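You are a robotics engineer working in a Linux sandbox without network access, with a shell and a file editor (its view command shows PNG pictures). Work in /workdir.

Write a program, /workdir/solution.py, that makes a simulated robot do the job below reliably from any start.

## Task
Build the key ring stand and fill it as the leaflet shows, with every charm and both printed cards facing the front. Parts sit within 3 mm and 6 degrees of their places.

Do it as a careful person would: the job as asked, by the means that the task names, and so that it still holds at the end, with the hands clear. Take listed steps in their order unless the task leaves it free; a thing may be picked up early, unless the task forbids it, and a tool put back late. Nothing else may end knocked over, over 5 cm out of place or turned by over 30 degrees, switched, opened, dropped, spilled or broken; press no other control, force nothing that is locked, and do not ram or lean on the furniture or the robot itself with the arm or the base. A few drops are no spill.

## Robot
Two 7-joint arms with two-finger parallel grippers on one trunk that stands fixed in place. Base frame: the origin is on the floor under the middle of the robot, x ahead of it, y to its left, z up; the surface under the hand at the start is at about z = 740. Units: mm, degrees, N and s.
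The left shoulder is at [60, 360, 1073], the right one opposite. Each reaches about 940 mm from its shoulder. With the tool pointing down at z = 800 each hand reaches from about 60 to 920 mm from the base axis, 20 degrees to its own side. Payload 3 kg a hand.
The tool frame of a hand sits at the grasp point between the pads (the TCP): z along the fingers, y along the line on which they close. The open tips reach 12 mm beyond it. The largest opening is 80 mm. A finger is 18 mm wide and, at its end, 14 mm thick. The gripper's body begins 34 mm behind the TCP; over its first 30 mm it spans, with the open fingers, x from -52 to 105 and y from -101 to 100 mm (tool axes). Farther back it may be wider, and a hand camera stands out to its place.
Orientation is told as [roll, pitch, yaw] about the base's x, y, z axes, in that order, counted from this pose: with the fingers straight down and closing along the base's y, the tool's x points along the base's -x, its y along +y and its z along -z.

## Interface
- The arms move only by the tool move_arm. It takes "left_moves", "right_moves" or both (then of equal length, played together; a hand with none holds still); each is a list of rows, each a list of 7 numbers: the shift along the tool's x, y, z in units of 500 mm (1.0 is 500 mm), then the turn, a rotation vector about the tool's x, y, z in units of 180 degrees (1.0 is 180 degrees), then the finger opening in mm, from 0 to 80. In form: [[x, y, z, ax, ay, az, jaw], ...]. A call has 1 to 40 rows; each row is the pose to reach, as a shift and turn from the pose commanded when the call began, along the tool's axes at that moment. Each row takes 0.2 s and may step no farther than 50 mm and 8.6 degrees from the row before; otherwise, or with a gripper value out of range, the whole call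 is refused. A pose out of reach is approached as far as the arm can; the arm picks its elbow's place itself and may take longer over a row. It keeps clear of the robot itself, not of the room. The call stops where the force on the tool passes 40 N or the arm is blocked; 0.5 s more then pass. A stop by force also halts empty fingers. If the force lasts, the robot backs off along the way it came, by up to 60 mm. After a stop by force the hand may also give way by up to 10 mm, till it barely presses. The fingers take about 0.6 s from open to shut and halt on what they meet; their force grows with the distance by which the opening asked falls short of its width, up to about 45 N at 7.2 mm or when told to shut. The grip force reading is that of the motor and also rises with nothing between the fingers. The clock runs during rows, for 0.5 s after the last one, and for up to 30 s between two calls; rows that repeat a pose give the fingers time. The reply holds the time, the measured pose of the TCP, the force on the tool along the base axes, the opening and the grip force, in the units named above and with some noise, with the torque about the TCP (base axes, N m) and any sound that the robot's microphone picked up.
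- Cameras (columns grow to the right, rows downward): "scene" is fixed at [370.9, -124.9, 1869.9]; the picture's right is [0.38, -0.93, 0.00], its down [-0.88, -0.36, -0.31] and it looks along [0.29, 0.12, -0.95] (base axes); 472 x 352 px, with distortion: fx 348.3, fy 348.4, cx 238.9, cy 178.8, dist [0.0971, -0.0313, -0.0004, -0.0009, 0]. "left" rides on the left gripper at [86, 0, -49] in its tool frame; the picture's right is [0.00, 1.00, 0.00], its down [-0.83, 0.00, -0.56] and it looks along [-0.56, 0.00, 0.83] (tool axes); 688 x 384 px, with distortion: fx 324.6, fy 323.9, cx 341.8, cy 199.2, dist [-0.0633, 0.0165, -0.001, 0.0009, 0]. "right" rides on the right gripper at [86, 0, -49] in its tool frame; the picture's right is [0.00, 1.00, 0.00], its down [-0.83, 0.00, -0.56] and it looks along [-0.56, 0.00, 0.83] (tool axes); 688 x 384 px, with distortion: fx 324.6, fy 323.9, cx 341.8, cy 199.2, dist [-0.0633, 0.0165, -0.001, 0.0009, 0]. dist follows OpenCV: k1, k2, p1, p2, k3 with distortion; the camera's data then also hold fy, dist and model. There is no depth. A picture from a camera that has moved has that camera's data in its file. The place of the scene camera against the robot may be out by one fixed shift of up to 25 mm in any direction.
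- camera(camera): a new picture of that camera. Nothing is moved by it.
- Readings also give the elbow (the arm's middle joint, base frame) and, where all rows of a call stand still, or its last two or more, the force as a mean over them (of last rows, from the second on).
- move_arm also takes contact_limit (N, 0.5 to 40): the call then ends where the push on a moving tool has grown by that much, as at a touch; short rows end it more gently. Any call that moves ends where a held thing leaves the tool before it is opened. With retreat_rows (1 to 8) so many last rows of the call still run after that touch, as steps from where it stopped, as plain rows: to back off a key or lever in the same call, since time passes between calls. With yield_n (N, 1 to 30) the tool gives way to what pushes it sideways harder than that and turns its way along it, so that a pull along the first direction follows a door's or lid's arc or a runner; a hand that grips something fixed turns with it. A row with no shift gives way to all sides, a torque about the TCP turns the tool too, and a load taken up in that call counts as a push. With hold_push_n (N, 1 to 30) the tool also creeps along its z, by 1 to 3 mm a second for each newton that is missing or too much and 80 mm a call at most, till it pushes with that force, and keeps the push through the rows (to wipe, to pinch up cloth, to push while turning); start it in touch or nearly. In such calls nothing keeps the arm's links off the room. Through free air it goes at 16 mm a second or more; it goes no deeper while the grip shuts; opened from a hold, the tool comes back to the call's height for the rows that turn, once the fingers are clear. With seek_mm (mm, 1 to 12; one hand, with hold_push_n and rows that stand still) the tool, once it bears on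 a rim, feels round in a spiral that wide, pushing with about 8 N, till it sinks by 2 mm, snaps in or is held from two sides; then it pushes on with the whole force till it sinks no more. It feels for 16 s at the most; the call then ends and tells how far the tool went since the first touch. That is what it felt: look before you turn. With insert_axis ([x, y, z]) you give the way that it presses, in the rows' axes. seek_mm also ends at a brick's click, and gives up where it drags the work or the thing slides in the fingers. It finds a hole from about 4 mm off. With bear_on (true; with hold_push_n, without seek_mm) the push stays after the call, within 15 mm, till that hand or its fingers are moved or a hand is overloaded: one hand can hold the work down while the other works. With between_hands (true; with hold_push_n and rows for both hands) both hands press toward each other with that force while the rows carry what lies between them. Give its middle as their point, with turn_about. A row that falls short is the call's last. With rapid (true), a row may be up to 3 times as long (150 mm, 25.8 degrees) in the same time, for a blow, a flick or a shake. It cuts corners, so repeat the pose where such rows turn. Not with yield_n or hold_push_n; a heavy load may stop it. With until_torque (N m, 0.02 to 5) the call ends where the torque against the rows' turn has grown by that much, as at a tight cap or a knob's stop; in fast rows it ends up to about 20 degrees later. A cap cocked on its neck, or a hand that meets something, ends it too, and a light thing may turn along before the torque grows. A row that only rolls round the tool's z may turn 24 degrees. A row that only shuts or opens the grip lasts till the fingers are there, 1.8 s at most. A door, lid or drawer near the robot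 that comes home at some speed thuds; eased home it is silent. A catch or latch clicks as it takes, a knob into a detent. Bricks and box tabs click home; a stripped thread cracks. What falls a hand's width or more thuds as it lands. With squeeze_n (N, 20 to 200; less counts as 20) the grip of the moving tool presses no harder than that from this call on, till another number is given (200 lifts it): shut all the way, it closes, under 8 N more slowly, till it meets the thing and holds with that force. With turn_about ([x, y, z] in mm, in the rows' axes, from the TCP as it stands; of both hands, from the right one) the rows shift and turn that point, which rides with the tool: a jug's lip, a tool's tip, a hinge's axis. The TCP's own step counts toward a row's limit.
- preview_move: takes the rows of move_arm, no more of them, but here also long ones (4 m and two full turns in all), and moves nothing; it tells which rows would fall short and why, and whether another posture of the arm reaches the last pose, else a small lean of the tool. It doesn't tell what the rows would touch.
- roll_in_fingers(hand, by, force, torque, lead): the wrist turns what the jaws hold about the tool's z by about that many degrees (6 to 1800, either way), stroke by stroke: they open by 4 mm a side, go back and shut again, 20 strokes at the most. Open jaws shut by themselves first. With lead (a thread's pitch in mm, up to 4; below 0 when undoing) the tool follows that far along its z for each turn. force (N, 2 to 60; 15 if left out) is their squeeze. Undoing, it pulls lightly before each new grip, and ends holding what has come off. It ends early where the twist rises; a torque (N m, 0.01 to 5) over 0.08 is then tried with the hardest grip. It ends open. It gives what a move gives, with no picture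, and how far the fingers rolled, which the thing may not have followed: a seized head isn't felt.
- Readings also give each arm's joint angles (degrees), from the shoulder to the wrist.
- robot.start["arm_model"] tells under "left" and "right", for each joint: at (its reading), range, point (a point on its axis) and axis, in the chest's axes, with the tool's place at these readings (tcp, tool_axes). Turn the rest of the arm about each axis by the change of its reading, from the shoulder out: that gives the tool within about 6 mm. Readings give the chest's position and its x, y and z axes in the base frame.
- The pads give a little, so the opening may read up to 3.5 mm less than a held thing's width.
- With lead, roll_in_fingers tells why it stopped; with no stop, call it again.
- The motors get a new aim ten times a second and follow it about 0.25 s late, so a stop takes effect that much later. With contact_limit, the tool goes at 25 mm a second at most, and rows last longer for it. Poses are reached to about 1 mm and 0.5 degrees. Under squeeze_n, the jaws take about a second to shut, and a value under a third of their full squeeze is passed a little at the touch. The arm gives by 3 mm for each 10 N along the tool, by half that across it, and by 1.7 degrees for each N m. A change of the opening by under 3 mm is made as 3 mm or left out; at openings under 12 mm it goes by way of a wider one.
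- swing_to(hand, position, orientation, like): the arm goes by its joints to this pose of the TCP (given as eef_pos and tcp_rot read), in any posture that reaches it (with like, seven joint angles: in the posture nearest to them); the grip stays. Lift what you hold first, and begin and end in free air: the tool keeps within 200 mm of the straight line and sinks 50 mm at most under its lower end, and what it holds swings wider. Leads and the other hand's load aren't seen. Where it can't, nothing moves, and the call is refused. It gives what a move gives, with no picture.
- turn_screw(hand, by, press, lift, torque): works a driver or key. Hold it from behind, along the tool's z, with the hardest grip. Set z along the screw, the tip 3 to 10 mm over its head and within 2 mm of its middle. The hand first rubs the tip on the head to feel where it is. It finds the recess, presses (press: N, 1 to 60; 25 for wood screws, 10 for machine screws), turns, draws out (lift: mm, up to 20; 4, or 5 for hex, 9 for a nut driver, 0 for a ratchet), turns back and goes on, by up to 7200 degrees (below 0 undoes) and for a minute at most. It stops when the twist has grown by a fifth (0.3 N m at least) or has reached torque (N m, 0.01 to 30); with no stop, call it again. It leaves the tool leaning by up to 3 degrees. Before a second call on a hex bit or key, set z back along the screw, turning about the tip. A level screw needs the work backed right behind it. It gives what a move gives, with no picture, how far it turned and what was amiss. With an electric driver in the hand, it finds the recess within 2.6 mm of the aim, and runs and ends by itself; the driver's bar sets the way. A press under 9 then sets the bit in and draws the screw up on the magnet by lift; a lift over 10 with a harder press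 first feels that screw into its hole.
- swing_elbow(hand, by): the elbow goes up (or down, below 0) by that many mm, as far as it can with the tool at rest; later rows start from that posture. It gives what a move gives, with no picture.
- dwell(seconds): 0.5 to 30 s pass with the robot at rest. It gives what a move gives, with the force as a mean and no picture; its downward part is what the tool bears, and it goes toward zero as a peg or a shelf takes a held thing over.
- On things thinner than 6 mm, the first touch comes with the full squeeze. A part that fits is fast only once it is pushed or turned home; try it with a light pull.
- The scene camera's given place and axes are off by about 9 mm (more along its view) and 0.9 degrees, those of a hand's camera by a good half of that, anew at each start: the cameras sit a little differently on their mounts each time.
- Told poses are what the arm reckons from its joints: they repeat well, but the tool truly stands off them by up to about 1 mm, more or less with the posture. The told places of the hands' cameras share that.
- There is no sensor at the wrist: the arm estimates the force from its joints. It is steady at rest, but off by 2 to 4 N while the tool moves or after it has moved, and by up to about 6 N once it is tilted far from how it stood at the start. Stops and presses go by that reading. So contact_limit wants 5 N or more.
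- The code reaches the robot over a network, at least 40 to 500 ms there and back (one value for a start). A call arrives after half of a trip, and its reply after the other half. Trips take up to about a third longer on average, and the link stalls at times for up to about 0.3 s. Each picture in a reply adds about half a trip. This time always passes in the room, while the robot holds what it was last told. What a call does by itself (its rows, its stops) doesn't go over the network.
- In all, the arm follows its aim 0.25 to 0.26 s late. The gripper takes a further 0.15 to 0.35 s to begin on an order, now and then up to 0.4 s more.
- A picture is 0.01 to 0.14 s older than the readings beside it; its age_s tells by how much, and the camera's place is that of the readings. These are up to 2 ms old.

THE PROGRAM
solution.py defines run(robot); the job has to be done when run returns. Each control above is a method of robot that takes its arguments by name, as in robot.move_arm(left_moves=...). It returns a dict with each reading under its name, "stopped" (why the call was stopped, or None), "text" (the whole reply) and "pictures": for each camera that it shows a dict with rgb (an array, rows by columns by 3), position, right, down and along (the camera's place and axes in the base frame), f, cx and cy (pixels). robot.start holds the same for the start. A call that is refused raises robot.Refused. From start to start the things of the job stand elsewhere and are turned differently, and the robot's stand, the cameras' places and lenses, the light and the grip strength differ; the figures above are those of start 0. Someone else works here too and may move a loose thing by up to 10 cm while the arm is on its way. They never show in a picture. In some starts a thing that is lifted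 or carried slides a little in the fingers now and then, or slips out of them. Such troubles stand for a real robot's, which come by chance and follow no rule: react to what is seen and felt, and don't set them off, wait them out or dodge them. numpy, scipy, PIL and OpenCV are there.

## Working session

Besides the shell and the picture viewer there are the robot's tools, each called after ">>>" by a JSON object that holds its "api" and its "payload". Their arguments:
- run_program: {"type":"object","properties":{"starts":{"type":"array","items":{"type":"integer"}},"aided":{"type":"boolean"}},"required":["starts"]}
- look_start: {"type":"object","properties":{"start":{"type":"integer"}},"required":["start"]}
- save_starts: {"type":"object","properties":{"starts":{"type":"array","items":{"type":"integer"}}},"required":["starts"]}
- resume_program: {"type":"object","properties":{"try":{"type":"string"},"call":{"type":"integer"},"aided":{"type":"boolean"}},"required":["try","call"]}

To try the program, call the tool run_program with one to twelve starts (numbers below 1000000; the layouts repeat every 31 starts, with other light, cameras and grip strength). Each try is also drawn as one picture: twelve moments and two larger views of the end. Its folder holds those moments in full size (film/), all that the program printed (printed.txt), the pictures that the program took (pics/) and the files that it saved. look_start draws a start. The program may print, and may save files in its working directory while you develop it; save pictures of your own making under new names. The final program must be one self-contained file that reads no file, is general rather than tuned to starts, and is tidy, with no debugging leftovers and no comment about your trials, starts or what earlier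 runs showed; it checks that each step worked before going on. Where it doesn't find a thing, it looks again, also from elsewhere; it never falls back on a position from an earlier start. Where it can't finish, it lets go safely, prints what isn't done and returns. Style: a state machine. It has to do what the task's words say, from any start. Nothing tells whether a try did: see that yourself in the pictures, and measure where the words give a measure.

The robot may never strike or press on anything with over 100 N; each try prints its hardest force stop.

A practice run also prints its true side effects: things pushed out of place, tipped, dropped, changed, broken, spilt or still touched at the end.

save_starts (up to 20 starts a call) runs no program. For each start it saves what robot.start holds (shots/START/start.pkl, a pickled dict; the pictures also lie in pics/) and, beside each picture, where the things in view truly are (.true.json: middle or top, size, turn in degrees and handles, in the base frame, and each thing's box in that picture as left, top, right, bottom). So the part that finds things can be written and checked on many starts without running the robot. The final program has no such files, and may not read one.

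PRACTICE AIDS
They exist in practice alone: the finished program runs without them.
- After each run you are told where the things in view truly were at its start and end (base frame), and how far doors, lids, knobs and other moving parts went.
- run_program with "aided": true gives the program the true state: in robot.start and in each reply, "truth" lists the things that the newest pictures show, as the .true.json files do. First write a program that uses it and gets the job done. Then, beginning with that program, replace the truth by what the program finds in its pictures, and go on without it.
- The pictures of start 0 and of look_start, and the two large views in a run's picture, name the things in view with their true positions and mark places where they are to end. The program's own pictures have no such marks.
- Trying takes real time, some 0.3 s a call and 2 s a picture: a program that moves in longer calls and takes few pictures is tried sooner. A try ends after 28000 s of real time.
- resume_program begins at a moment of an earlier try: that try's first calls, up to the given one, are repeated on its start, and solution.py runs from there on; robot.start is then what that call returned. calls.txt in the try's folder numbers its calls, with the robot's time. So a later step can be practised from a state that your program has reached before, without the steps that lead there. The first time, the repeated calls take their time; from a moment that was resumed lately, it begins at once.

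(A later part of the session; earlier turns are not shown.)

```bash
cd /workdir; cat src/c_vision.py
```

```text
# -------------------------------------------------------------------------------------- vision

def told_pose(data):
    """The pose of a camera as the robot tells it."""
    matrix = pose(*data["position"])
    axes = np.array([data["right"], data["down"], data["along"]], float).T
    matrix[:3, :3] = Rotation.from_matrix(axes).as_matrix()
    return matrix


class Picture:
    """A picture of a hand camera, placed by the arm's own readings and the camera's fitted mount."""

    def __init__(self, data, arm):
        self.arm, self.gap, self.hand = arm, arm.gap, arm.pose
        self.rgb = data["rgb"].astype(np.float32)
        self.focal = np.array([data["f"], data.get("fy", data["f"])])
        self.centre = np.array([data["cx"], data["cy"]])
        self.distortion = data.get("dist", np.zeros(5))
        smooth = cv2.GaussianBlur(self.rgb, (0, 0), 0.6)
        self.slopes = [cv2.Sobel(smooth, cv2.CV_32F, *order, scale=1 / 8) for order in ((1, 0), (0, 1))]

    @property
    def camera(self):
        return self.hand @ self.arm.mount

    def project(self, points):
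        """Pixel places of points, and whether they lie in the picture."""
        local = apply(inv(self.camera), points)
        depth = np.maximum(local[..., 2], 1.0)
        x, y = np.clip(local[..., 0] / depth, -3, 3), np.clip(local[..., 1] / depth, -3, 3)
        k1, k2, p1, p2, k3 = self.distortion
        r = x * x + y * y
        radial = 1 + r * (k1 + r * (k2 + r * k3))
        bent = np.stack([x * radial + 2 * p1 * x * y + p2 * (r + 2 * x * x),
                         y * radial + 2 * p2 * x * y + p1 * (r + 2 * y * y)], -1)
        pixels = bent * self.focal + self.centre
        size = np.array(self.rgb.shape[1::-1])
        return pixels, (local[..., 2] > 10) & ((pixels > 3) & (pixels < size - 4)).all(-1) & (r < 2)

    def rays(self, pixels):
        """The directions in which these pixels look."""
        lens = np.array([[self.focal[0], 0, self.centre[0]], [0, self.focal[1], self.centre[1]], [0, 0, 1]])
        flat = cv2.undistortPoints(pixels.reshape(-1, 1, 2).astype(float), lens, np.array(self.distortion, float))
        return unit(np.insert(flat.reshape(pixels.shape), 2, 1, axis=-1)) @ self.camera[:3, :3].T

    @property
    def fingers_row(self):
        """The row of the picture at which the fingers begin."""
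        return int(self.project(apply(self.hand, np.array([9.0, 0, 13])))[0][1])

    def fingers(self):
        return self.hand, [corners + [[-1.5], [1.5]] for corners in hand_boxes(self.gap)[:6]]

    def occluders(self, parts):
        return Solids([self.fingers()] + [(part.pose, part.shape.bulk) for part in parts])


def sample(image, pixels, method=cv2.INTER_LINEAR):
    pixels = pixels.astype(np.float32)
    return cv2.remap(image, pixels[..., 0], pixels[..., 1], method, borderMode=cv2.BORDER_REPLICATE)


class Edges:
    """The edge points of one part that a picture should show, and how they move in it."""

    def __init__(self, picture, part, occluders):
        self.picture, self.part = picture, part
        shape, frame, eye = part.shape, part.pose, picture.camera[:3, 3]
        sight = apply(inv(frame), eye) - shape.points
        scale = picture.focal[0] / np.linalg.norm(sight, axis=1)
        facing = np.einsum("nfk,nk->nf", shape.normals, unit(sight))
        wide_faces = (facing * shape.widths * scale[:, None] > 2.5).all(1)
        outline = (facing > 0).sum(1) == 1
        sideways = np.abs((unit(sight) * shape.along).sum(1)) < 0.96
        points = apply(frame, shape.points)
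        keep = np.flatnonzero((outline | wide_faces) & sideways & picture.project(points)[1])
        keep = keep[~occluders.hide(apply(frame, shape.lookouts[keep]), eye)]
        self.points, self.strand = points[keep], shape.strand[keep]
        self.trust = 2 / (1 + np.bincount(self.strand, minlength=1)[self.strand] / 8)   # one edge's points err alike
        self.pixels = picture.project(self.points)[0]
        motion = np.stack([picture.project(self.points + 0.01 * axis)[0] - self.pixels for axis in np.eye(3)], -1)
        self.tangent = unit(np.einsum("nik,nk->ni", motion, shape.along[keep] @ frame[:3, :3].T))
        self.normal = self.tangent[:, ::-1] * [1, -1]
        self.gradient = np.einsum("ni,nik->nk", self.normal, motion) / 0.01

    def jacobian(self, frame):
        """Pixels across the edge for each mm and degree of motion in the given frame."""
        turning = np.radians(np.cross(self.points - frame[:3, 3], self.gradient))
        return np.c_[self.gradient @ frame[:3, :3], turning @ frame[:3, :3]]

    def strength(self, offsets):
        """How strong a like-directed edge is at these offsets across each point, from 0 to 1."""
        if not len(self.points):
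            return np.zeros((0, len(offsets)))
        pixels = self.pixels[:, None] + offsets[:, None] * self.normal[:, None]
        du, dv = (sample(slope, pixels, cv2.INTER_CUBIC) for slope in self.picture.slopes)
        across, along = (np.linalg.norm(du * way[:, None, :1] + dv * way[:, None, 1:], axis=2)
                         for way in (self.normal, self.tangent))
        contrast = np.maximum(np.sqrt(np.maximum(across ** 2 - 2 * along ** 2, 0)) - 1.0, 0)
        return contrast / (contrast + 8.0)


def nearest_peaks(strength, offsets, expected, window):
    """For each point the offset and strength of the best edge near the expected offset."""
    before, here, after = strength[:, :-2], strength[:, 1:-1], strength[:, 2:]
    merit = np.where((here > before) & (here >= after), here, 0)
    merit = merit * np.exp(-0.5 * ((offsets[1:-1] - expected[:, None]) / window) ** 2)
    rows, best = np.arange(len(strength)), merit.argmax(1)
    a, b, c = before[rows, best], here[rows, best], after[rows, best]
    between = np.clip(0.5 * (a - c) / np.minimum(a - 2 * b + c, -1e-9), -0.5, 0.5)
    found = merit[rows, best] > 0.02
    return offsets[1 + best] + between * (offsets[1] - offsets[0]), np.where(found, b, 0)


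def best_step(jacobian, strength, offsets):
    """Searches the whole range of doubt (one unit per unknown) for the step that meets most edges."""
    random = np.random.default_rng(0)
    rows = random.permutation(len(jacobian))[:700]
    jacobian, strength = jacobian[rows], strength[rows]
    mean, spread = np.zeros(jacobian.shape[1]), np.eye(jacobian.shape[1])
    for blur in (4, 3, 3, 2, 2, 1, 1):
        steps = random.multivariate_normal(mean, spread, 1200)
        columns = np.rint((steps @ jacobian.T - offsets[0]) / (offsets[1] - offsets[0])).astype(int)
        met = gaussian_filter1d(strength, blur, axis=1)[np.arange(len(rows)), columns.clip(0, len(offsets) - 1)]
        elite = steps[np.argsort(0.2 * (steps ** 2).sum(1) - met.sum(1))[:30]]
        mean, spread = elite.mean(0), 2 * np.cov(elite.T) + 1e-4 * np.eye(len(mean))
    return elite[0]


def fit(pictures, parts, doubts, camera_doubt=None, search=True):
    """Moves parts, each with all that rides on it, until their edges lie on those of the pictures.

    doubts maps each free part to the likely error of its pose along and about its own axes. With
    camera_doubt the mount of the pictures' camera is fitted along with them.
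    """
    arm, free = pictures[0].arm, list(doubts)
    priors = [part.local for part in free] + [arm.mount]
    scale = np.concatenate([*doubts.values(), np.zeros(6) if camera_doubt is None else camera_doubt])
    total = np.zeros(len(scale))
    for searching in ([True] if search else []) + [False, False]:
        found, blocks = [], []
        for picture in pictures:
            occluders = picture.occluders(parts)
            for part in parts:
                if any(part.rides_on(mover) for mover in free):
                    edges = Edges(picture, part, occluders)
                    found.append(edges)
                    blocks.append(np.hstack([edges.jacobian(mover.pose) * part.rides_on(mover) for mover in free]
                                            + [-edges.jacobian(picture.camera)]))
        jacobian = np.vstack(blocks) * scale
        if len(jacobian) < 6:
            return
        reach = np.clip(3 * np.percentile(np.linalg.norm(jacobian, axis=1), 90), 6, 45) if searching else 6
        offsets = np.arange(-reach, reach, 0.5)
        strength = np.vstack([edges.strength(offsets) for edges in found])
        trust = np.concatenate([edges.trust for edges in found])
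        step = best_step(jacobian, strength * trust[:, None], offsets) if searching else np.zeros(len(scale))
        for window in (2.0, 1.5, 1.0, 1.0):
            measured, weight = nearest_peaks(strength, offsets, jacobian @ step, window)
            weight = trust * weight / (1 + (2 * (measured - jacobian @ step) / window) ** 2)
            normal = jacobian.T @ (jacobian * weight[:, None]) + np.eye(len(scale))
            step = np.linalg.solve(normal, jacobian.T @ (weight * measured) - total)
        total += step
        *locals_, arm.mount = (prior @ from_vector(change)
                               for prior, change in zip(priors, (total * scale).reshape(-1, 6)))
        for part, local in zip(free, locals_):
            part.local = local


def edge_hits(pictures, parts, wanted, play=0.0):
    """For each visible edge point of the wanted parts, whether it has an edge on it, give or take play mm."""
    offsets, hits = np.arange(-7, 7.1, 0.5), []
    for picture in pictures:
        occluders = picture.occluders(parts)
        for part in wanted:
            edges = Edges(picture, part, occluders)
            window = np.hypot(1, play * np.linalg.norm(edges.gradient, axis=1))
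            measured, weight = nearest_peaks(edges.strength(offsets), offsets, 0 * window, window[:, None])
            hits.extend((np.abs(measured) < window) & (weight > 0.15))
    return np.array(hits)


def support(pictures, parts, wanted, play=0.0, fewest=10):
    """The share of the wanted parts' visible edges that the pictures show."""
    hits = edge_hits(pictures, parts, wanted, play)
    return float(hits.mean()) if len(hits) >= fewest else 0.0
```

```bash
cd /workdir; cat src/d_search.py src/e_stray.py src/f_arms.py
```

```text
# ------------------------------------------------------------------- finding things on the table

TABLE = np.array([[490.0, -560.0], [900.0, 520.0]])     # where the middle of a thing may lie


def ramp(values, start, end):
    return np.clip((values - start) / (end - start), 0, 1)


def local_contrast(brightness, width, full):
    level = np.log(brightness + 10)
    return np.tanh((level - cv2.GaussianBlur(level, (0, 0), width)) / full)


def light_wood(red, green, blue):
    return local_contrast(red + green, 6, 0.15)


def white(red, green, blue):
    return np.maximum(local_contrast(blue, 30, 0.6), 0) * ramp(blue / red, 0.62, 0.75)


def teal(red, green, blue):
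    return ramp(red / green, 0.78, 0.62) * ramp(blue / green, 0.6, 0.75) * ramp(blue / green, 1.3, 1.15)


def card_colour(red, green, blue):
    return np.max([ramp(green / red, 0.55, 0.42), ramp(blue / red, 1.3, 1.55),
                   ramp(blue / green, 0.42, 0.3) * ramp(green / red, 0.7, 0.76)], axis=0)


def grid_probes(weight, xs, ys, zs):
    return np.array([(*point, weight) for point in itertools.product(xs, ys, zs)])


@dataclass
class Pattern:
    """What a thing looks like: a colour measure, and weighted points at which to read it."""
    measure: callable
    probes: np.ndarray
    height: float
    yaws: np.ndarray
    room: tuple = (15, 15)      # no second find this near to the first, along its x and y


def base_pattern():
    """The top is lighter than its holes and than what lies around it."""
    on_top = np.flatnonzero(BASE.normals[:, :, 2].max(1) > 0)[::4]
    points, outward = BASE.points[on_top], BASE.normals[on_top].sum(1) * [1, 1, 0]
    beside = np.where(BASE.widths[on_top, :1] == ENDLESS, 1.5, 3.0)
    probes = [np.c_[points - 3 * outward, np.ones(len(points))], np.c_[points + beside * outward, -np.ones(len(points))]]
    return Pattern(light_wood, np.vstack(probes), DECK_Z, np.arange(-90, 90, 2.0))


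def rail_pattern():
    ys = np.arange(-115, 116, 10.0)
    probes = [grid_probes(1, (-9, 9), ys, [-8]), grid_probes(-0.7, (-25, 25), ys, [-8]),
              grid_probes(-1, (-9, 9), (-136, -128, 128, 136), [-8])]
    return Pattern(white, np.vstack(probes), BOARD_Z + 24, np.arange(-90, 90, 2.0), room=(22, 200))


def holder_pattern():
    xs, ys = np.arange(-64, 65, 8.0), (90, 20)
    probes = [grid_probes(1, xs, ys, [8]), grid_probes(1, xs[xs > -20], ys, [34]), grid_probes(2, xs[xs > 28], ys, [62]),
              grid_probes(-0.5, xs, (110, 55, 0), [8]), grid_probes(-2, xs[xs < -28], ys, [62])]
    return Pattern(teal, np.vstack(probes), DECK_Z, np.arange(-180, 180, 4.0))


def rack_pattern():
    xs, ys, heights = np.array(RACK_ROWS[:3]) - 2, np.add.outer(RACK_COLUMNS, (-17, 17)).ravel(), (12, 32, 48)
    probes = [grid_probes(1, xs, ys, heights), grid_probes(-1, xs - 20, ys, [32]), grid_probes(-1, xs + 20, ys, [32]),
              grid_probes(-2, xs, (-135, -64, 0, 64, 135), [48])]
    return Pattern(card_colour, np.vstack(probes), BOARD_Z + 19, np.arange(-45, 46, 3.0))


PATTERNS = {BASE: base_pattern(), RAIL: rail_pattern(), HOLDER: holder_pattern(), RACK: rack_pattern()}


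def plan_view(pictures, images, xs, ys, z):
    """The mean of the images, each drawn onto the level plane at height z."""
    points = np.stack([*np.meshgrid(xs, ys, indexing="ij"), np.full((len(xs), len(ys)), z)], -1)
    total, count = 0.0, 0.5
    for picture, image in zip(pictures, images):
        pixels, inside = picture.project(points)
        inside &= pixels[..., 1] < picture.fingers_row
        total, count = total + sample(image, pixels) * inside, count + inside
    return (total / count).astype(np.float32)


def candidates(pictures, pattern, region, count):
    """The level poses within the region at which the pictures best show the pattern."""
    cell = 2.5
    rim = int(np.linalg.norm(pattern.probes[:, :2], axis=1).max() / cell) + 2
    xs, ys = (np.arange(low - rim * cell, high + rim * cell, cell) for low, high in region.T)
    images = [pattern.measure(*np.moveaxis(cv2.GaussianBlur(p.rgb, (0, 0), 0.8) + 3, 2, 0)) for p in pictures]
    layers = {z: plan_view(pictures, images, xs, ys, pattern.height + z) for z in set(pattern.probes[:, 2])}
    size = len(xs) - 2 * rim, len(ys) - 2 * rim
    best, best_yaw = np.full(size, -np.inf), np.zeros(size)
    for yaw in pattern.yaws:
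        score = np.zeros(size, np.float32)
        cells = np.rint(apply(pose(yaw=yaw), pattern.probes[:, :3])[:, :2] / cell).astype(int) + rim
        for (i, j), (z, weight) in zip(cells, pattern.probes[:, 2:]):
            score += float(weight) * layers[z][i:i + size[0], j:j + size[1]]
        best_yaw[score > best] = yaw
        best = np.maximum(best, score)
    places = np.stack([*np.meshgrid(xs[rim:-rim], ys[rim:-rim], indexing="ij"), np.zeros(size)], -1)
    found = []
    for _ in range(count):
        peak = np.unravel_index(best.argmax(), size)
        found.append(pose(*places[peak][:2], pattern.height, yaw=best_yaw[peak]))
        best[(np.abs(apply(inv(found[-1]), places)[..., :2]) < pattern.room).all(-1)] = -np.inf
    return found


def settle(pictures, parts, part, guess):
    """Fits a loose part from a rough guess, and returns how well the pictures bear it out.

    The search cannot tell a base from one turned round, or a flat rail from one rolled on an edge.
    """
    family = [other for other in parts if other.rides_on(part)]
    doubt = [4, 4, 3, 0.8, 8, 1.5] if part.shape is RAIL else [6, 6, 0.7, 0.15, 0.15, 1.5]
    results = []
    for roll in (0, -20, 20) if part.shape is RAIL else (0,):
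        part.local = guess @ pose(z=-12 - abs(roll) / 7, pitch=roll) @ pose(z=12)
        fit(pictures, parts, {part: doubt})
        for turn in (0, 180) if part.shape is BASE else (0,):
            part.local = part.local @ pose(yaw=turn)
            results.append((support(pictures, parts, family, fewest=100), part.local))
    quality, part.local = max(results, key=lambda result: result[0])
    return quality


def face_colour(pictures, parts, part):
    """The colour of the bare card of a key ring, as shares of red, green and blue."""
    spots = grid_probes(0, (-1.2, 1.2), (-18, -14, 14, 18), np.arange(8, 43, 5.0))[:, :3]
    seen = []
    for picture in pictures:
        eye = picture.camera[:3, 3]
        sight = unit(apply(inv(part.pose), eye) - spots)
        points = apply(part.pose, spots)
        pixels, inside = picture.project(points)
        clear = inside & (sight[:, 0] * np.sign(spots[:, 0]) > 0.15) & ~picture.occluders(parts).hide(points, eye)
        seen.extend(sample(picture.rgb, pixels[None])[0, clear])
    return np.median(seen / (np.sum(seen, axis=1, keepdims=True) + 1), axis=0) if len(seen) >= 8 else None


# -------------------------------------------------------------------- finding a thing that fell

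class Traces:
    """The edges in a picture that no known part accounts for, as a field and as pairs of rays."""

    def __init__(self, picture, parts):
        self.picture, self.eye = picture, picture.camera[:3, 3]
        occluders, unknown = picture.occluders(parts), np.ones(picture.rgb.shape[:2], np.float32)
        for part in parts:
            for pixel in Edges(picture, part, occluders).pixels:
                cv2.circle(unknown, np.rint(pixel).astype(int).tolist(), 2, 0, -1)
        unknown[picture.fingers_row:] = 0
        du, dv = picture.slopes
        doubled = np.dstack([(du * du - dv * dv).sum(2), (2 * du * dv).sum(2)])     # twice the edge's angle
        contrast = np.maximum(np.sqrt(np.linalg.norm(doubled, axis=2)) - 1.0, 0)
        self.field = cv2.GaussianBlur(unit(doubled) * (unknown * contrast / (contrast + 5))[..., None], (0, 0), 1.3)
        detector = cv2.createLineSegmentDetector(cv2.LSD_REFINE_STD, 0.8, 0.6, 1.0)
        segments = np.vstack([detector.detect(np.ascontiguousarray(picture.rgb[..., k], np.uint8))[0].reshape(-1, 2, 2)
                              for k in range(3)])
        segments = segments[np.linalg.norm(segments[:, 1] - segments[:, 0], axis=1) > 14]
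        segments = segments[sample(unknown, np.linspace(segments[:, 0], segments[:, 1], 12)).mean(0) > 0.55]
        self.rays = picture.rays(segments)

    def evidence(self, points, along):
        """How plainly an edge in the given direction runs through each point of a table of points."""
        pixels, inside = self.picture.project(points)
        du, dv = np.moveaxis(unit(self.picture.project(points + 0.5 * along)[0] - pixels), -1, 0)
        field = np.concatenate([sample(self.field, pixels[k:k + 30000]) for k in range(0, len(pixels), 30000)])
        return inside * (field[..., 0] * (dv * dv - du * du) - field[..., 1] * 2 * du * dv)


def stray_lines(traces, region, count=80):
    """The ends of straight edges in the region that two pictures show and the others bear out."""
    lines, sources = [], []
    for first, second in itertools.permutations(traces, 2):
        planes = [unit(np.cross(trace.rays[:, 0], trace.rays[:, 1])) for trace in (first, second)]
        depths = planes[1] @ (second.eye - first.eye) / (first.rays @ planes[1].T + 1e-12)
        ends = np.swapaxes(first.eye + depths[..., None] * first.rays[:, :, None], 1, 2)
        spans = (second.rays[:, 0] * second.rays[:, 1]).sum(1)
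        valid = (np.einsum("abk,bek->abe", unit(ends.mean(2) - second.eye), second.rays) > spans[:, None]).all(2)
        valid &= ((ends > region[0]) & (ends < region[1])).all((2, 3)) & (np.abs(planes[0] @ planes[1].T) < 0.97)
        valid &= np.linalg.norm(ends[:, :, 1] - ends[:, :, 0], axis=2) > 15
        lines.extend(ends[valid])
        sources.extend((first, segment) for segment in np.nonzero(valid)[0])
    if not lines:
        return []
    lines, kept, used = np.array(lines), [], set()
    points, ways = np.linspace(lines[:, 0], lines[:, 1], 12, axis=1), unit(lines[:, 1:] - lines[:, :1])
    for index in np.argsort(-sum(np.maximum(trace.evidence(points, ways).mean(1), 0) ** 0.5 for trace in traces)):
        line = lines[index]
        if sources[index] not in used and len(kept) < count and all(
                np.abs(line - other[::way]).max() > 3 for other in kept for way in (1, -1)):
            kept.append(line)
        used.add(sources[index])
    return kept


def line_frame(start, end):
    """A frame at the start of a line with its x along it."""
    hinge = np.cross([1, 0, 0], unit(end - start) + [0, 1e-6, 0])
    return from_vector(np.r_[start, unit(hinge) * np.degrees(np.arccos(unit(end - start)[0]))])


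def swept_poses(shape, lines):
    """The poses in which an edge of the shape ends where one of the lines does, at every roll about it."""
    rolls, poses = np.array([pose(roll=angle) for angle in range(0, 360, 3)]), []
    for strand in np.flatnonzero(np.bincount(shape.strand) > 6):
        points = shape.points[shape.strand == strand]
        edge = points[[0, -1]] + np.outer([-1, 1], points[1] - points[0])
        for line, way, own_way in itertools.product(lines, (1, -1), (1, -1)):
            if 0.55 < np.linalg.norm(line[1] - line[0]) / np.linalg.norm(edge[1] - edge[0]) < 1.08:
                poses.extend(line_frame(*line[::way]) @ rolls @ inv(line_frame(*edge[::own_way])))
    return np.array(poses).reshape(-1, 4, 4)


def find_fallen(pictures, parts, part, region, expected):
    """Moves a part to the pose, of any tilt, in which the pictures show it; returns how well they do."""
    shape, others = part.shape, [other for other in parts if other is not part]
    traces = [Traces(picture, others) for picture in pictures]
    guesses = np.concatenate([[expected], swept_poses(shape, stray_lines(traces, region))])
    for count, keep in ((14, 3000), (120, 3000)):
        some = np.random.default_rng(0).permutation(len(shape.points))[:count]
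        points, along = (vectors[some] @ np.swapaxes(guesses[:, :3, :3], 1, 2) for vectors in (shape.points, shape.along))
        points += guesses[:, None, :3, 3]
        scores = sum(trace.evidence(points, along).mean(1) for trace in traces) - 9 * (points[..., 2].min(1) < region[0, 2])
        guesses = guesses[np.argsort(-scores)[:keep]]
    distinct = [expected]
    for guess in guesses:
        if len(distinct) < 7 and not any(shape.coincide(guess, other, 3) for other in distinct):
            distinct.append(guess)
    results = []
    for part.local in distinct:
        fit(pictures, parts, {part: [1.5, 1.5, 1.5, 2, 2, 2]})
        hits = edge_hits(pictures, parts, [part])
        results.append((hits.sum() - 0.5 * len(hits), hits.sum() / max(len(hits), 100), part.local))
    _, quality, part.local = max(results, key=lambda result: result[0])
    return quality


# ---------------------------------------------------------------------------------------- arms

FAST, CAREFUL, SLOW, CREEP = 45.0, 20.0, 8.0, 2.5     # mm a row
ROW_TURN = 8.0                                        # degrees a row
ARM_SPAN, WRIST_BEHIND, WRIST_ASIDE = 719.0, 207.0, 88.0
WRIST_RANGE = (-200.0, 110.0)
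HAND_RADIUS = 106.0
REST_JOINTS = [0, -29, 0, 149, 0, 60, 0]


class Trouble(Exception):
    """Something did not go as planned; the state machine decides what comes next."""


class Stopped(Trouble):
    """A move was cut short."""


class Arm:
    """One arm: its readings, the pose it was last told, and what it can reach."""

    def __init__(self, robot, side):
        start = robot.start
        self.robot, self.side, self.sign = robot, side, 1 if side == "left" else -1
        self.shoulder = np.add(start["chest position"], start["arm_model"][side]["point"][1])
        self.read(start)
        self.aim, self.jaw = self.pose, float(np.clip(self.gap, 0, 80))
        self.mount = inv(self.pose) @ told_pose(start["pictures"][side])
        self.grasp = Part("grasp", None, np.eye(4), self)     # carries the held part as it slides
        self.rest = tool(440, 345 * self.sign, 1060)
        self.wall = 530.0                                     # y of the wall at the table's left end

    def read(self, reply):
        self.pose = tool(*reply[f"{self.side}_eef_pos"], *reply[f"{self.side}_tcp_rot"])
        self.gap = reply[f"{self.side}_finger_gap"]
        self.force = np.array(reply[f"{self.side}_wrist_force"])
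        self.joints = reply[f"{self.side}_joint angles"]

    def look(self):
        """Lets the arm come to rest and takes a picture; later moves count from where it truly stands."""
        self.read(self.robot.dwell(seconds=0.5))
        self.aim = self.pose
        return Picture(self.robot.camera(camera=self.side)["pictures"][self.side], self)

    def swing_to_rest(self):
        """Goes by the joints, which also undoes the elbow's creeping sideways as the wrist turns to and fro."""
        try:
            self.read(self.robot.swing_to(hand=self.side, position=self.rest[:3, 3].tolist(),
                                          orientation=[0, 0, 0], like=REST_JOINTS))
            self.aim = self.pose
        except self.robot.Refused:
            self.move((self.rest, FAST))

    def stretch_left(self, target):
        """By how many mm the arm could still stretch at this pose."""
        axis = target[:3, 2]
        away = target[:3, 3] - WRIST_BEHIND * axis - self.shoulder
        return ARM_SPAN - np.linalg.norm(away - WRIST_ASIDE * unit(away - (away @ axis) * axis))

    def wrist_angle(self, target):
        """About what the last joint reads at this pose, with the elbow up."""
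        forearm = unit(target[:3, 3] - WRIST_BEHIND * target[:3, 2] - self.shoulder) - [0, 0, 0.55]
        x, y, _ = forearm @ target[:3, :3]
        return wrapped(45 - self.sign * np.degrees(np.arctan2(y, -x))) - 45

    def margin(self, target):
        """The stretch that is left, or a negative number where the wrist would be at its stop or at the wall."""
        free = WRIST_RANGE[0] < self.wrist_angle(target) < WRIST_RANGE[1] and self.from_wall(target) > 0
        return self.stretch_left(target) if free else -100.0

    def from_wall(self, target):
        return self.wall - HAND_RADIUS - target[1, 3] + min(WRIST_BEHIND * target[1, 2], 0)

    def within_reach(self, target):
        """The pose itself, or one drawn toward the shoulder as far as is needed."""
        target = pose(y=min(self.from_wall(target), 0)) @ target
        inward = unit((self.shoulder - target[:3, 3]) * [1, 1, 0])
        while self.stretch_left(target) < 4 and (self.shoulder - target[:3, 3]) @ inward > 300:
            target = pose(*(3 * inward)) @ target
        return target

    def _coordinates(self, target):
        """Place, lean and twist of a pose, with the twist counted the way that the wrist can turn."""
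        hinge = np.cross([0, 0, -1], target[:3, 2])
        lean = unit(hinge) * np.degrees(np.arctan2(np.linalg.norm(hinge), -target[2, 2]))
        twist = heading(from_vector(np.r_[0, 0, 0, -lean]) @ target @ DOWNWARD)
        dx, dy, _ = target[:3, 3] - self.shoulder
        rough = np.degrees(np.arctan2(dy, dx)) + self.sign * self.wrist_angle(target)
        return np.r_[target[:3, 3], lean[:2], rough + wrapped(twist - rough)]

    def between(self, start, end, step):
        """Poses from start (not included) to end, a step apart, and half that at either end."""
        first, last = self._coordinates(start), self._coordinates(end)
        change = last - first
        turn = np.linalg.norm(change[3:5]) + abs(change[5])
        count = int(np.ceil(max(np.linalg.norm(change[:3]) / step, turn / ROW_TURN, 1e-3)))
        shares = np.r_[(np.arange(count) + 0.5) / count, 1] if count > 1 else [1]
        return [from_vector(np.r_[c[:5], 0]) @ tool(yaw=c[5]) for c in first + np.outer(shares, change)]

    def path(self, *legs):
        """The rows' poses for legs of (goal, step)."""
        poses = [self.aim]
        for goal, step in legs:
            poses += self.between(poses[-1], goal, step)
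        return poses[1:]

    def move(self, *legs, jaw=None):
        self.jaw = self.jaw if jaw is None else jaw
        drive({self: self.path(*legs) or [self.aim]})


def drive(paths):
    """Plays the arms' paths together, and raises Stopped where they are not followed to the end."""
    robot, length = next(iter(paths)).robot, max(map(len, paths.values()))
    for first in range(0, length, 40):
        moves, ends = {}, {}
        for arm, path in paths.items():
            targets = [path[min(k, len(path) - 1)] for k in range(first, min(first + 40, length))]
            steps = [to_vector(inv(arm.aim) @ target) / np.repeat([500, 180], 3) for target in targets]
            moves[f"{arm.side}_moves"] = [[*map(float, step), float(arm.jaw)] for step in steps]
            ends[arm] = targets[-1]
        reply = robot.move_arm(**moves)
        reason = reply["stopped"] or ("out of reach" if "out of reach" in reply["text"] else None)
        for arm in paths:
            arm.read(reply)
            arm.aim = arm.pose if reason else ends[arm]
        if reason:
            raise Stopped(reason)
```

```bash
cd /workdir; cat src/g_plans.py
```

```text
# ------------------------------------------------------------------------------------ planning

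CARD_LEAN = 3.2                # key rings tip forward in their slots under the weight of the charm
HOVER = 10.0                   # height over the rim of a seat from which it is looked at
STAND_AT = np.array([660.0, 0.0])
RACK_TO_WALL, RACK_TO_EDGE = 305.0, 157.5     # the wall on the left, and the board's front edge


@dataclass
class Seat:
    """A place in the stand: the name of the part that belongs there, and what it sits on."""
    label: str
    wants: str
    local: np.ndarray
    host: "Seat" = None
    depth: float = SEAT_DEPTH
    drop: float = 0.0          # the last stretch, where the hand has no room and the part slides down alone
    by_way_of: "Seat" = None   # where the part can be set down to be gripped anew
    part: Part = None

    @property
    def pose(self):
        return self.local if self.host is None else self.host.part.pose @ self.local


def leaflet(base):
    """The seats in the leaflet's order, as stages within which the order is free.

    The hand needs the room over the rows behind the one that it fills, and the sign leaves the inner
    back slots open from the side only; the outer slots of the middle row serve to change the grip.
    """
    floor = Seat("base", "base", None, part=base)
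    sides = [Seat(f"{name} side", "side", pose(0, y), floor) for name, y in (("right", -85), ("left", 85))]
    post = Seat("post", "post", pose(82, 0), floor)
    rails = [Seat(f"rail {row + 1}", "rail", pose(x, 0, top + 24), floor, depth=9) for row, (x, top) in enumerate(STEPS)]
    cards = [Seat("sign", "sign", pose(z=176), post), Seat("price card", "price card", pose(-88, 0), floor, drop=5)]
    rings = {(row, colour): Seat(f"{colour} key ring in row {row + 1}", colour, pose(0, y), rails[row])
             for row in range(3) for colour, y in COLUMNS.items()}
    order = [(0, colour) for colour in COLUMNS]
    for inner, outer in (("red", "white"), ("blue", "yellow")):
        for key in ((1, inner), (2, inner), (2, outer)):
            rings[key].by_way_of = rings[1, outer]
        order += [(1, inner), (2, inner), (2, outer), (1, outer)]
    return [[*sides, post], *([seat] for seat in (*rails, *cards, *(rings[key] for key in order)))]


@dataclass
class Handling:
    """How a kind of part is held: its thickness, openings to take it with, and grips with their costs."""
    thickness: float
    openings: tuple            # the usual one first
    grips: list
    turns: tuple = (0,)        # turns about z that leave it the same
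    circles: tuple = (1.0, 1.7, 2.5)     # radii in which it is led round on a rim that it has met


def edge_grips(offsets, z):
    """Grips from above across a part's x, at these distances from its middle, the camera either way."""
    return [(tool(0, way * offset, z, yaw=yaw), cost + (0.3 if way * yaw > 0 else 0))
            for offset, cost in offsets for way in ((1, -1) if offset else (1,)) for yaw in (-90, 90)]


def leaning_grips(*variants):
    """Grips across a part's x with the wrist toward either end of it and the camera on top."""
    return [(tool(0, way * offset, z, pitch=lean, yaw=way * 90), cost)
            for offset, z, lean, cost in variants for way in (1, -1)]


HANDLING = {
    SIDE: Handling(9, (24,), [(tool(-2, 0, 40, pitch=-lean) @ pose(yaw=turn), abs(lean) / 10 + turn / 180)
                           for lean in (0, 10, 20, 30, -10) for turn in (0, 180)]),
    POST: Handling(16, (30,), [(tool(0, -25, 168, pitch=lean, yaw=90), abs(lean) / 10) for lean in (0, -10, -20, -30, 10)],
                   turns=(0, 180), circles=(3.0, 4.5, 6.0)),
    RAIL: Handling(26, (38, 31), [(grip, cost + extra) for z, extra in ((-6, 0), (1, 2))
                                  for grip, cost in edge_grips([(0, 0), (30, 0.5), (55, 1), (80, 1.5), (104, 2), (112, 4)], z)],
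                   turns=(0, 180)),
    SIGN: Handling(2, (14,), edge_grips([(0, 0), (20, 0.5), (40, 1)], 42)
                   + leaning_grips((20, 40, 15, 1.5), (10, 40, 32, 2.5))),
    PRICE_CARD: Handling(2, (14,), edge_grips([(0, 0), (15, 1)], 30) + leaning_grips((15, 28, 15, 1.5), (18, 26, 30, 2.5))),
    KEY_RING: Handling(2, (14,), edge_grips([(0, 0), (11, 0.5)], 52.5) + leaning_grips((27, 39, 70, 2))),
}


@dataclass
class Plan:
    """One errand: an arm takes a part by a grip, then sets it in a seat or drags its carrier along."""
    arm: Arm
    part: Part
    grip: np.ndarray
    opening: float
    turn: float = 0.0
    seat: Seat = None
    drag: list = None
    origin: Seat = None        # where the part was taken from
    attempts: int = 0

    @property
    def handling(self):
        return HANDLING[self.part.shape]

    @property
    def taking(self):
        return self.part.upright @ pose(yaw=self.turn) @ self.grip

    @property
    def key(self):
        return self.arm, self.part, id(self.grip), self.turn


def backed_off(target, by):
    return target @ pose(z=-by)


def obstacles(parts, *without):
    floor = np.eye(4), [box((545, 1100), 700, (700, BOARD_Z)), box((500, 545), 700, (700, BOARD_Z - 9))]
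    return Solids([floor] + [(part.pose, part.shape.bulk) for part in parts
                             if not any(part.rides_on(other) for other in without)])


def room(solids, targets, gap, load=()):
    """The clearance of the hand, and of the (pose in the hand, boxes) of its load, at each pose."""
    bodies = [(np.eye(4), hand_boxes(gap)), *load]
    hands = Solids([(target @ local, boxes) for target in targets for local, boxes in bodies])
    return hands.clearances(solids).reshape(len(targets), -1).min(1)


def merit(clearance, margin, cost):
    """How good a plan is; minus infinity where it cannot be done."""
    if clearance < 1.5 or margin < 3:
        return -np.inf
    return min(clearance, 6) + min(margin, 18) / 4 - cost


def plan_transfer(arms, parts, offered, seats, failed):
    """The best way to bring one of the offered parts into one of the seats, or None; failed ones come last."""
    best, best_merit = None, -np.inf
    for part in offered:
        handling, solids = HANDLING[part.shape], obstacles(parts, part)
        choices = itertools.product(arms, seats, handling.openings, handling.turns, handling.grips)
        for arm, seat, opening, turn, (grip, cost) in choices:
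            plan = Plan(arm, part, grip, opening, turn, seat)
            taking, seated = plan.taking, raised(seat.pose @ grip, seat.drop)
            opened = [taking, backed_off(taking, 15), backed_off(taking, 30), seated, backed_off(seated, 15)]
            closed = [raised(taking, SEAT_DEPTH + HOVER), raised(seated, seat.depth + HOVER)]
            margin = min(arm.margin(target) for target in opened + closed)
            cost += np.linalg.norm(taking[:2, 3] - arm.shoulder[:2]) / 1000
            cost += 5 * (failed.count(plan.key) + handling.openings.index(opening))
            if merit(np.inf, margin, cost) > best_merit:
                clearance = min(*room(solids, opened, opening), *room(solids, closed, handling.thickness))
                if merit(clearance, margin, cost) > best_merit:
                    best, best_merit = plan, merit(clearance, margin, cost)
    return best


def plan_drag(arms, parts, handles, ways):
    """The grip on one of the handles with which their carrier gets farthest along one of the ways."""
    best, best_merit = None, -np.inf
    for part, way in itertools.product(handles, ways):
        handling, carrier = HANDLING[part.shape], part.root
        opening = handling.openings[0]
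        standing, passed = obstacles(parts, part), obstacles(parts, carrier)
        for arm, (grip, cost) in itertools.product(arms, handling.grips):
            taking = part.upright @ grip
            targets = [place @ inv(carrier.pose) @ taking for place in way]
            able = np.array([arm.margin(target) for target in targets]) > 5
            able &= np.abs(np.diff([arm.wrist_angle(target) for target in [taking, *targets]])) < 90
            count = np.cumprod(able).sum()
            if count and arm.margin(taking) > 5:
                count = np.cumprod(room(passed, targets[:count], opening) > 5).sum()
                value = merit(room(standing, [taking], opening)[0], arm.margin(backed_off(taking, 30)), cost)
                value -= len(way) - count + 10 * (count < len(way))
                if count and value > best_merit:
                    best, best_merit = Plan(arm, part, grip, opening, drag=way[:count]), value
    return best


def level_way(*stations):
    """Level poses a short step apart through stations of (x, y, yaw)."""
    way = []
    for start, end in itertools.pairwise(np.array(stations, float)):
        count = int(np.ceil(max(np.linalg.norm(end[:2] - start[:2]) / 10, abs(end[2] - start[2]) / 4)))
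        way += [pose(x, y, DECK_Z, yaw=yaw) for x, y, yaw in np.linspace(start, end, count + 1)[1:]]
    return way


def crowding(base, parts, places, wanted):
    """For each place of the base, how badly it falls short of the wanted distance from other things."""
    others = Solids([(part.pose, part.shape.bulk) for part in parts if not part.rides_on(base)])
    return np.maximum(wanted - Solids([(place, BASE.boxes) for place in places]).clearances(others), 0) ** 2


def overhang(rack, places):
    """For each place of the base, how far its feet come too near the front or back edge of the board."""
    feet = np.array([apply(place, BASE_FEET)[:, 0] for place in places]) - rack.pose[0, 3] + RACK_TO_EDGE
    return np.maximum(np.maximum(10 - feet, feet - BOARD_DEPTH + 10).max(1), 0)


def building_site(base, rack, parts, arm):
    """A free spot for the base, facing the robot, where the arm that brings the key rings reaches all of it."""
    spots = np.array(list(itertools.product(STAND_AT[0] + np.arange(0, 90, 5.0), np.arange(-110, 40, 5.0))))
    places = [pose(x, y, DECK_Z) for x, y in spots]
    farthest = tool(0, COLUMNS["white"] - 11, 140, yaw=-90)
    shortfall = np.maximum([15 - arm.margin(place @ farthest) for place in places], 0)
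    cost = crowding(base, parts, places, 22) / 3 + np.linalg.norm((spots - STAND_AT) * [1.5, 1], axis=1)
    return spots[(cost + 5 * shortfall + 3 * overhang(rack, places)).argmin()]


def ways_to_site(base, rack, parts, site):
    """The clearest way there: slide to a spot, turn on it, slide on; either way round if that is close."""
    def trouble(places):
        return crowding(base, parts, places, 10) + overhang(rack, places) ** 2

    start, yaw = base.pose[:2, 3], heading(base.pose)
    spots = [start, site, *itertools.product(np.arange(680, 800, 10.0), np.arange(-110, 50, 8.0))]
    options = []
    for first in [yaw] + ([yaw - 360 * np.sign(yaw)] if abs(yaw) > 150 else []):
        turns = [pose(z=DECK_Z, yaw=angle) for angle in np.linspace(first, 0, 16)]
        turning = trouble([pose(*spot) @ turn for spot in spots for turn in turns])
        detours = [np.linalg.norm(spot - start) + np.linalg.norm(spot - site) for spot in np.array(spots)]
        promising = np.argsort(turning.reshape(len(spots), -1).sum(1) + detours)[:8]
        ways = [level_way((*start, first), (*spots[k], first), (*spots[k], 0), (*site, 0)) for k in promising]
        options.append(min(ways, key=lambda way: trouble(way).sum() + 5 * len(way)))
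    return options


def plan_route(arm, parts, goal, gap):
    """Legs that take the hand and its load to the goal over everything, no higher than need be."""
    held = [part for part in parts if part.rides_on(arm)]
    load = [(inv(arm.pose) @ part.pose, part.shape.bulk) for part in held]
    solids, start = obstacles(parts, arm), arm.aim
    ends = room(solids, [start, goal], gap, load)
    best, best_slack = None, -np.inf
    for rise in (None, 0, 20, 40, 65, 90, 120, 150, 185, 220, 260):
        corners = [] if rise is None else [
            arm.within_reach(raised(end, max(start[2, 3], goal[2, 3]) + rise - end[2, 3])) for end in (start, goal)]
        samples = [target for a, b in itertools.pairwise([start, *corners, goal]) for target in arm.between(a, b, 12)]
        gone = np.array([[np.linalg.norm((target - end)[:3, 3]) for end in (start, goal)] for target in samples])
        needed = np.minimum((ends - 1.5 + 0.2 * np.maximum(gone - 20, 0)).min(1), 20)
        slack = (room(solids, samples, gap, load) - needed).min()
        if slack > best_slack + 0.5 or slack >= 0:
            best, best_slack = corners, slack
        if slack >= 0:
            break
    corners = [corner for corner in best if min(np.linalg.norm(corner - end) for end in (start, goal)) > 0.5]
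    return [(corner, FAST) for corner in corners] + [(goal, FAST)]
```

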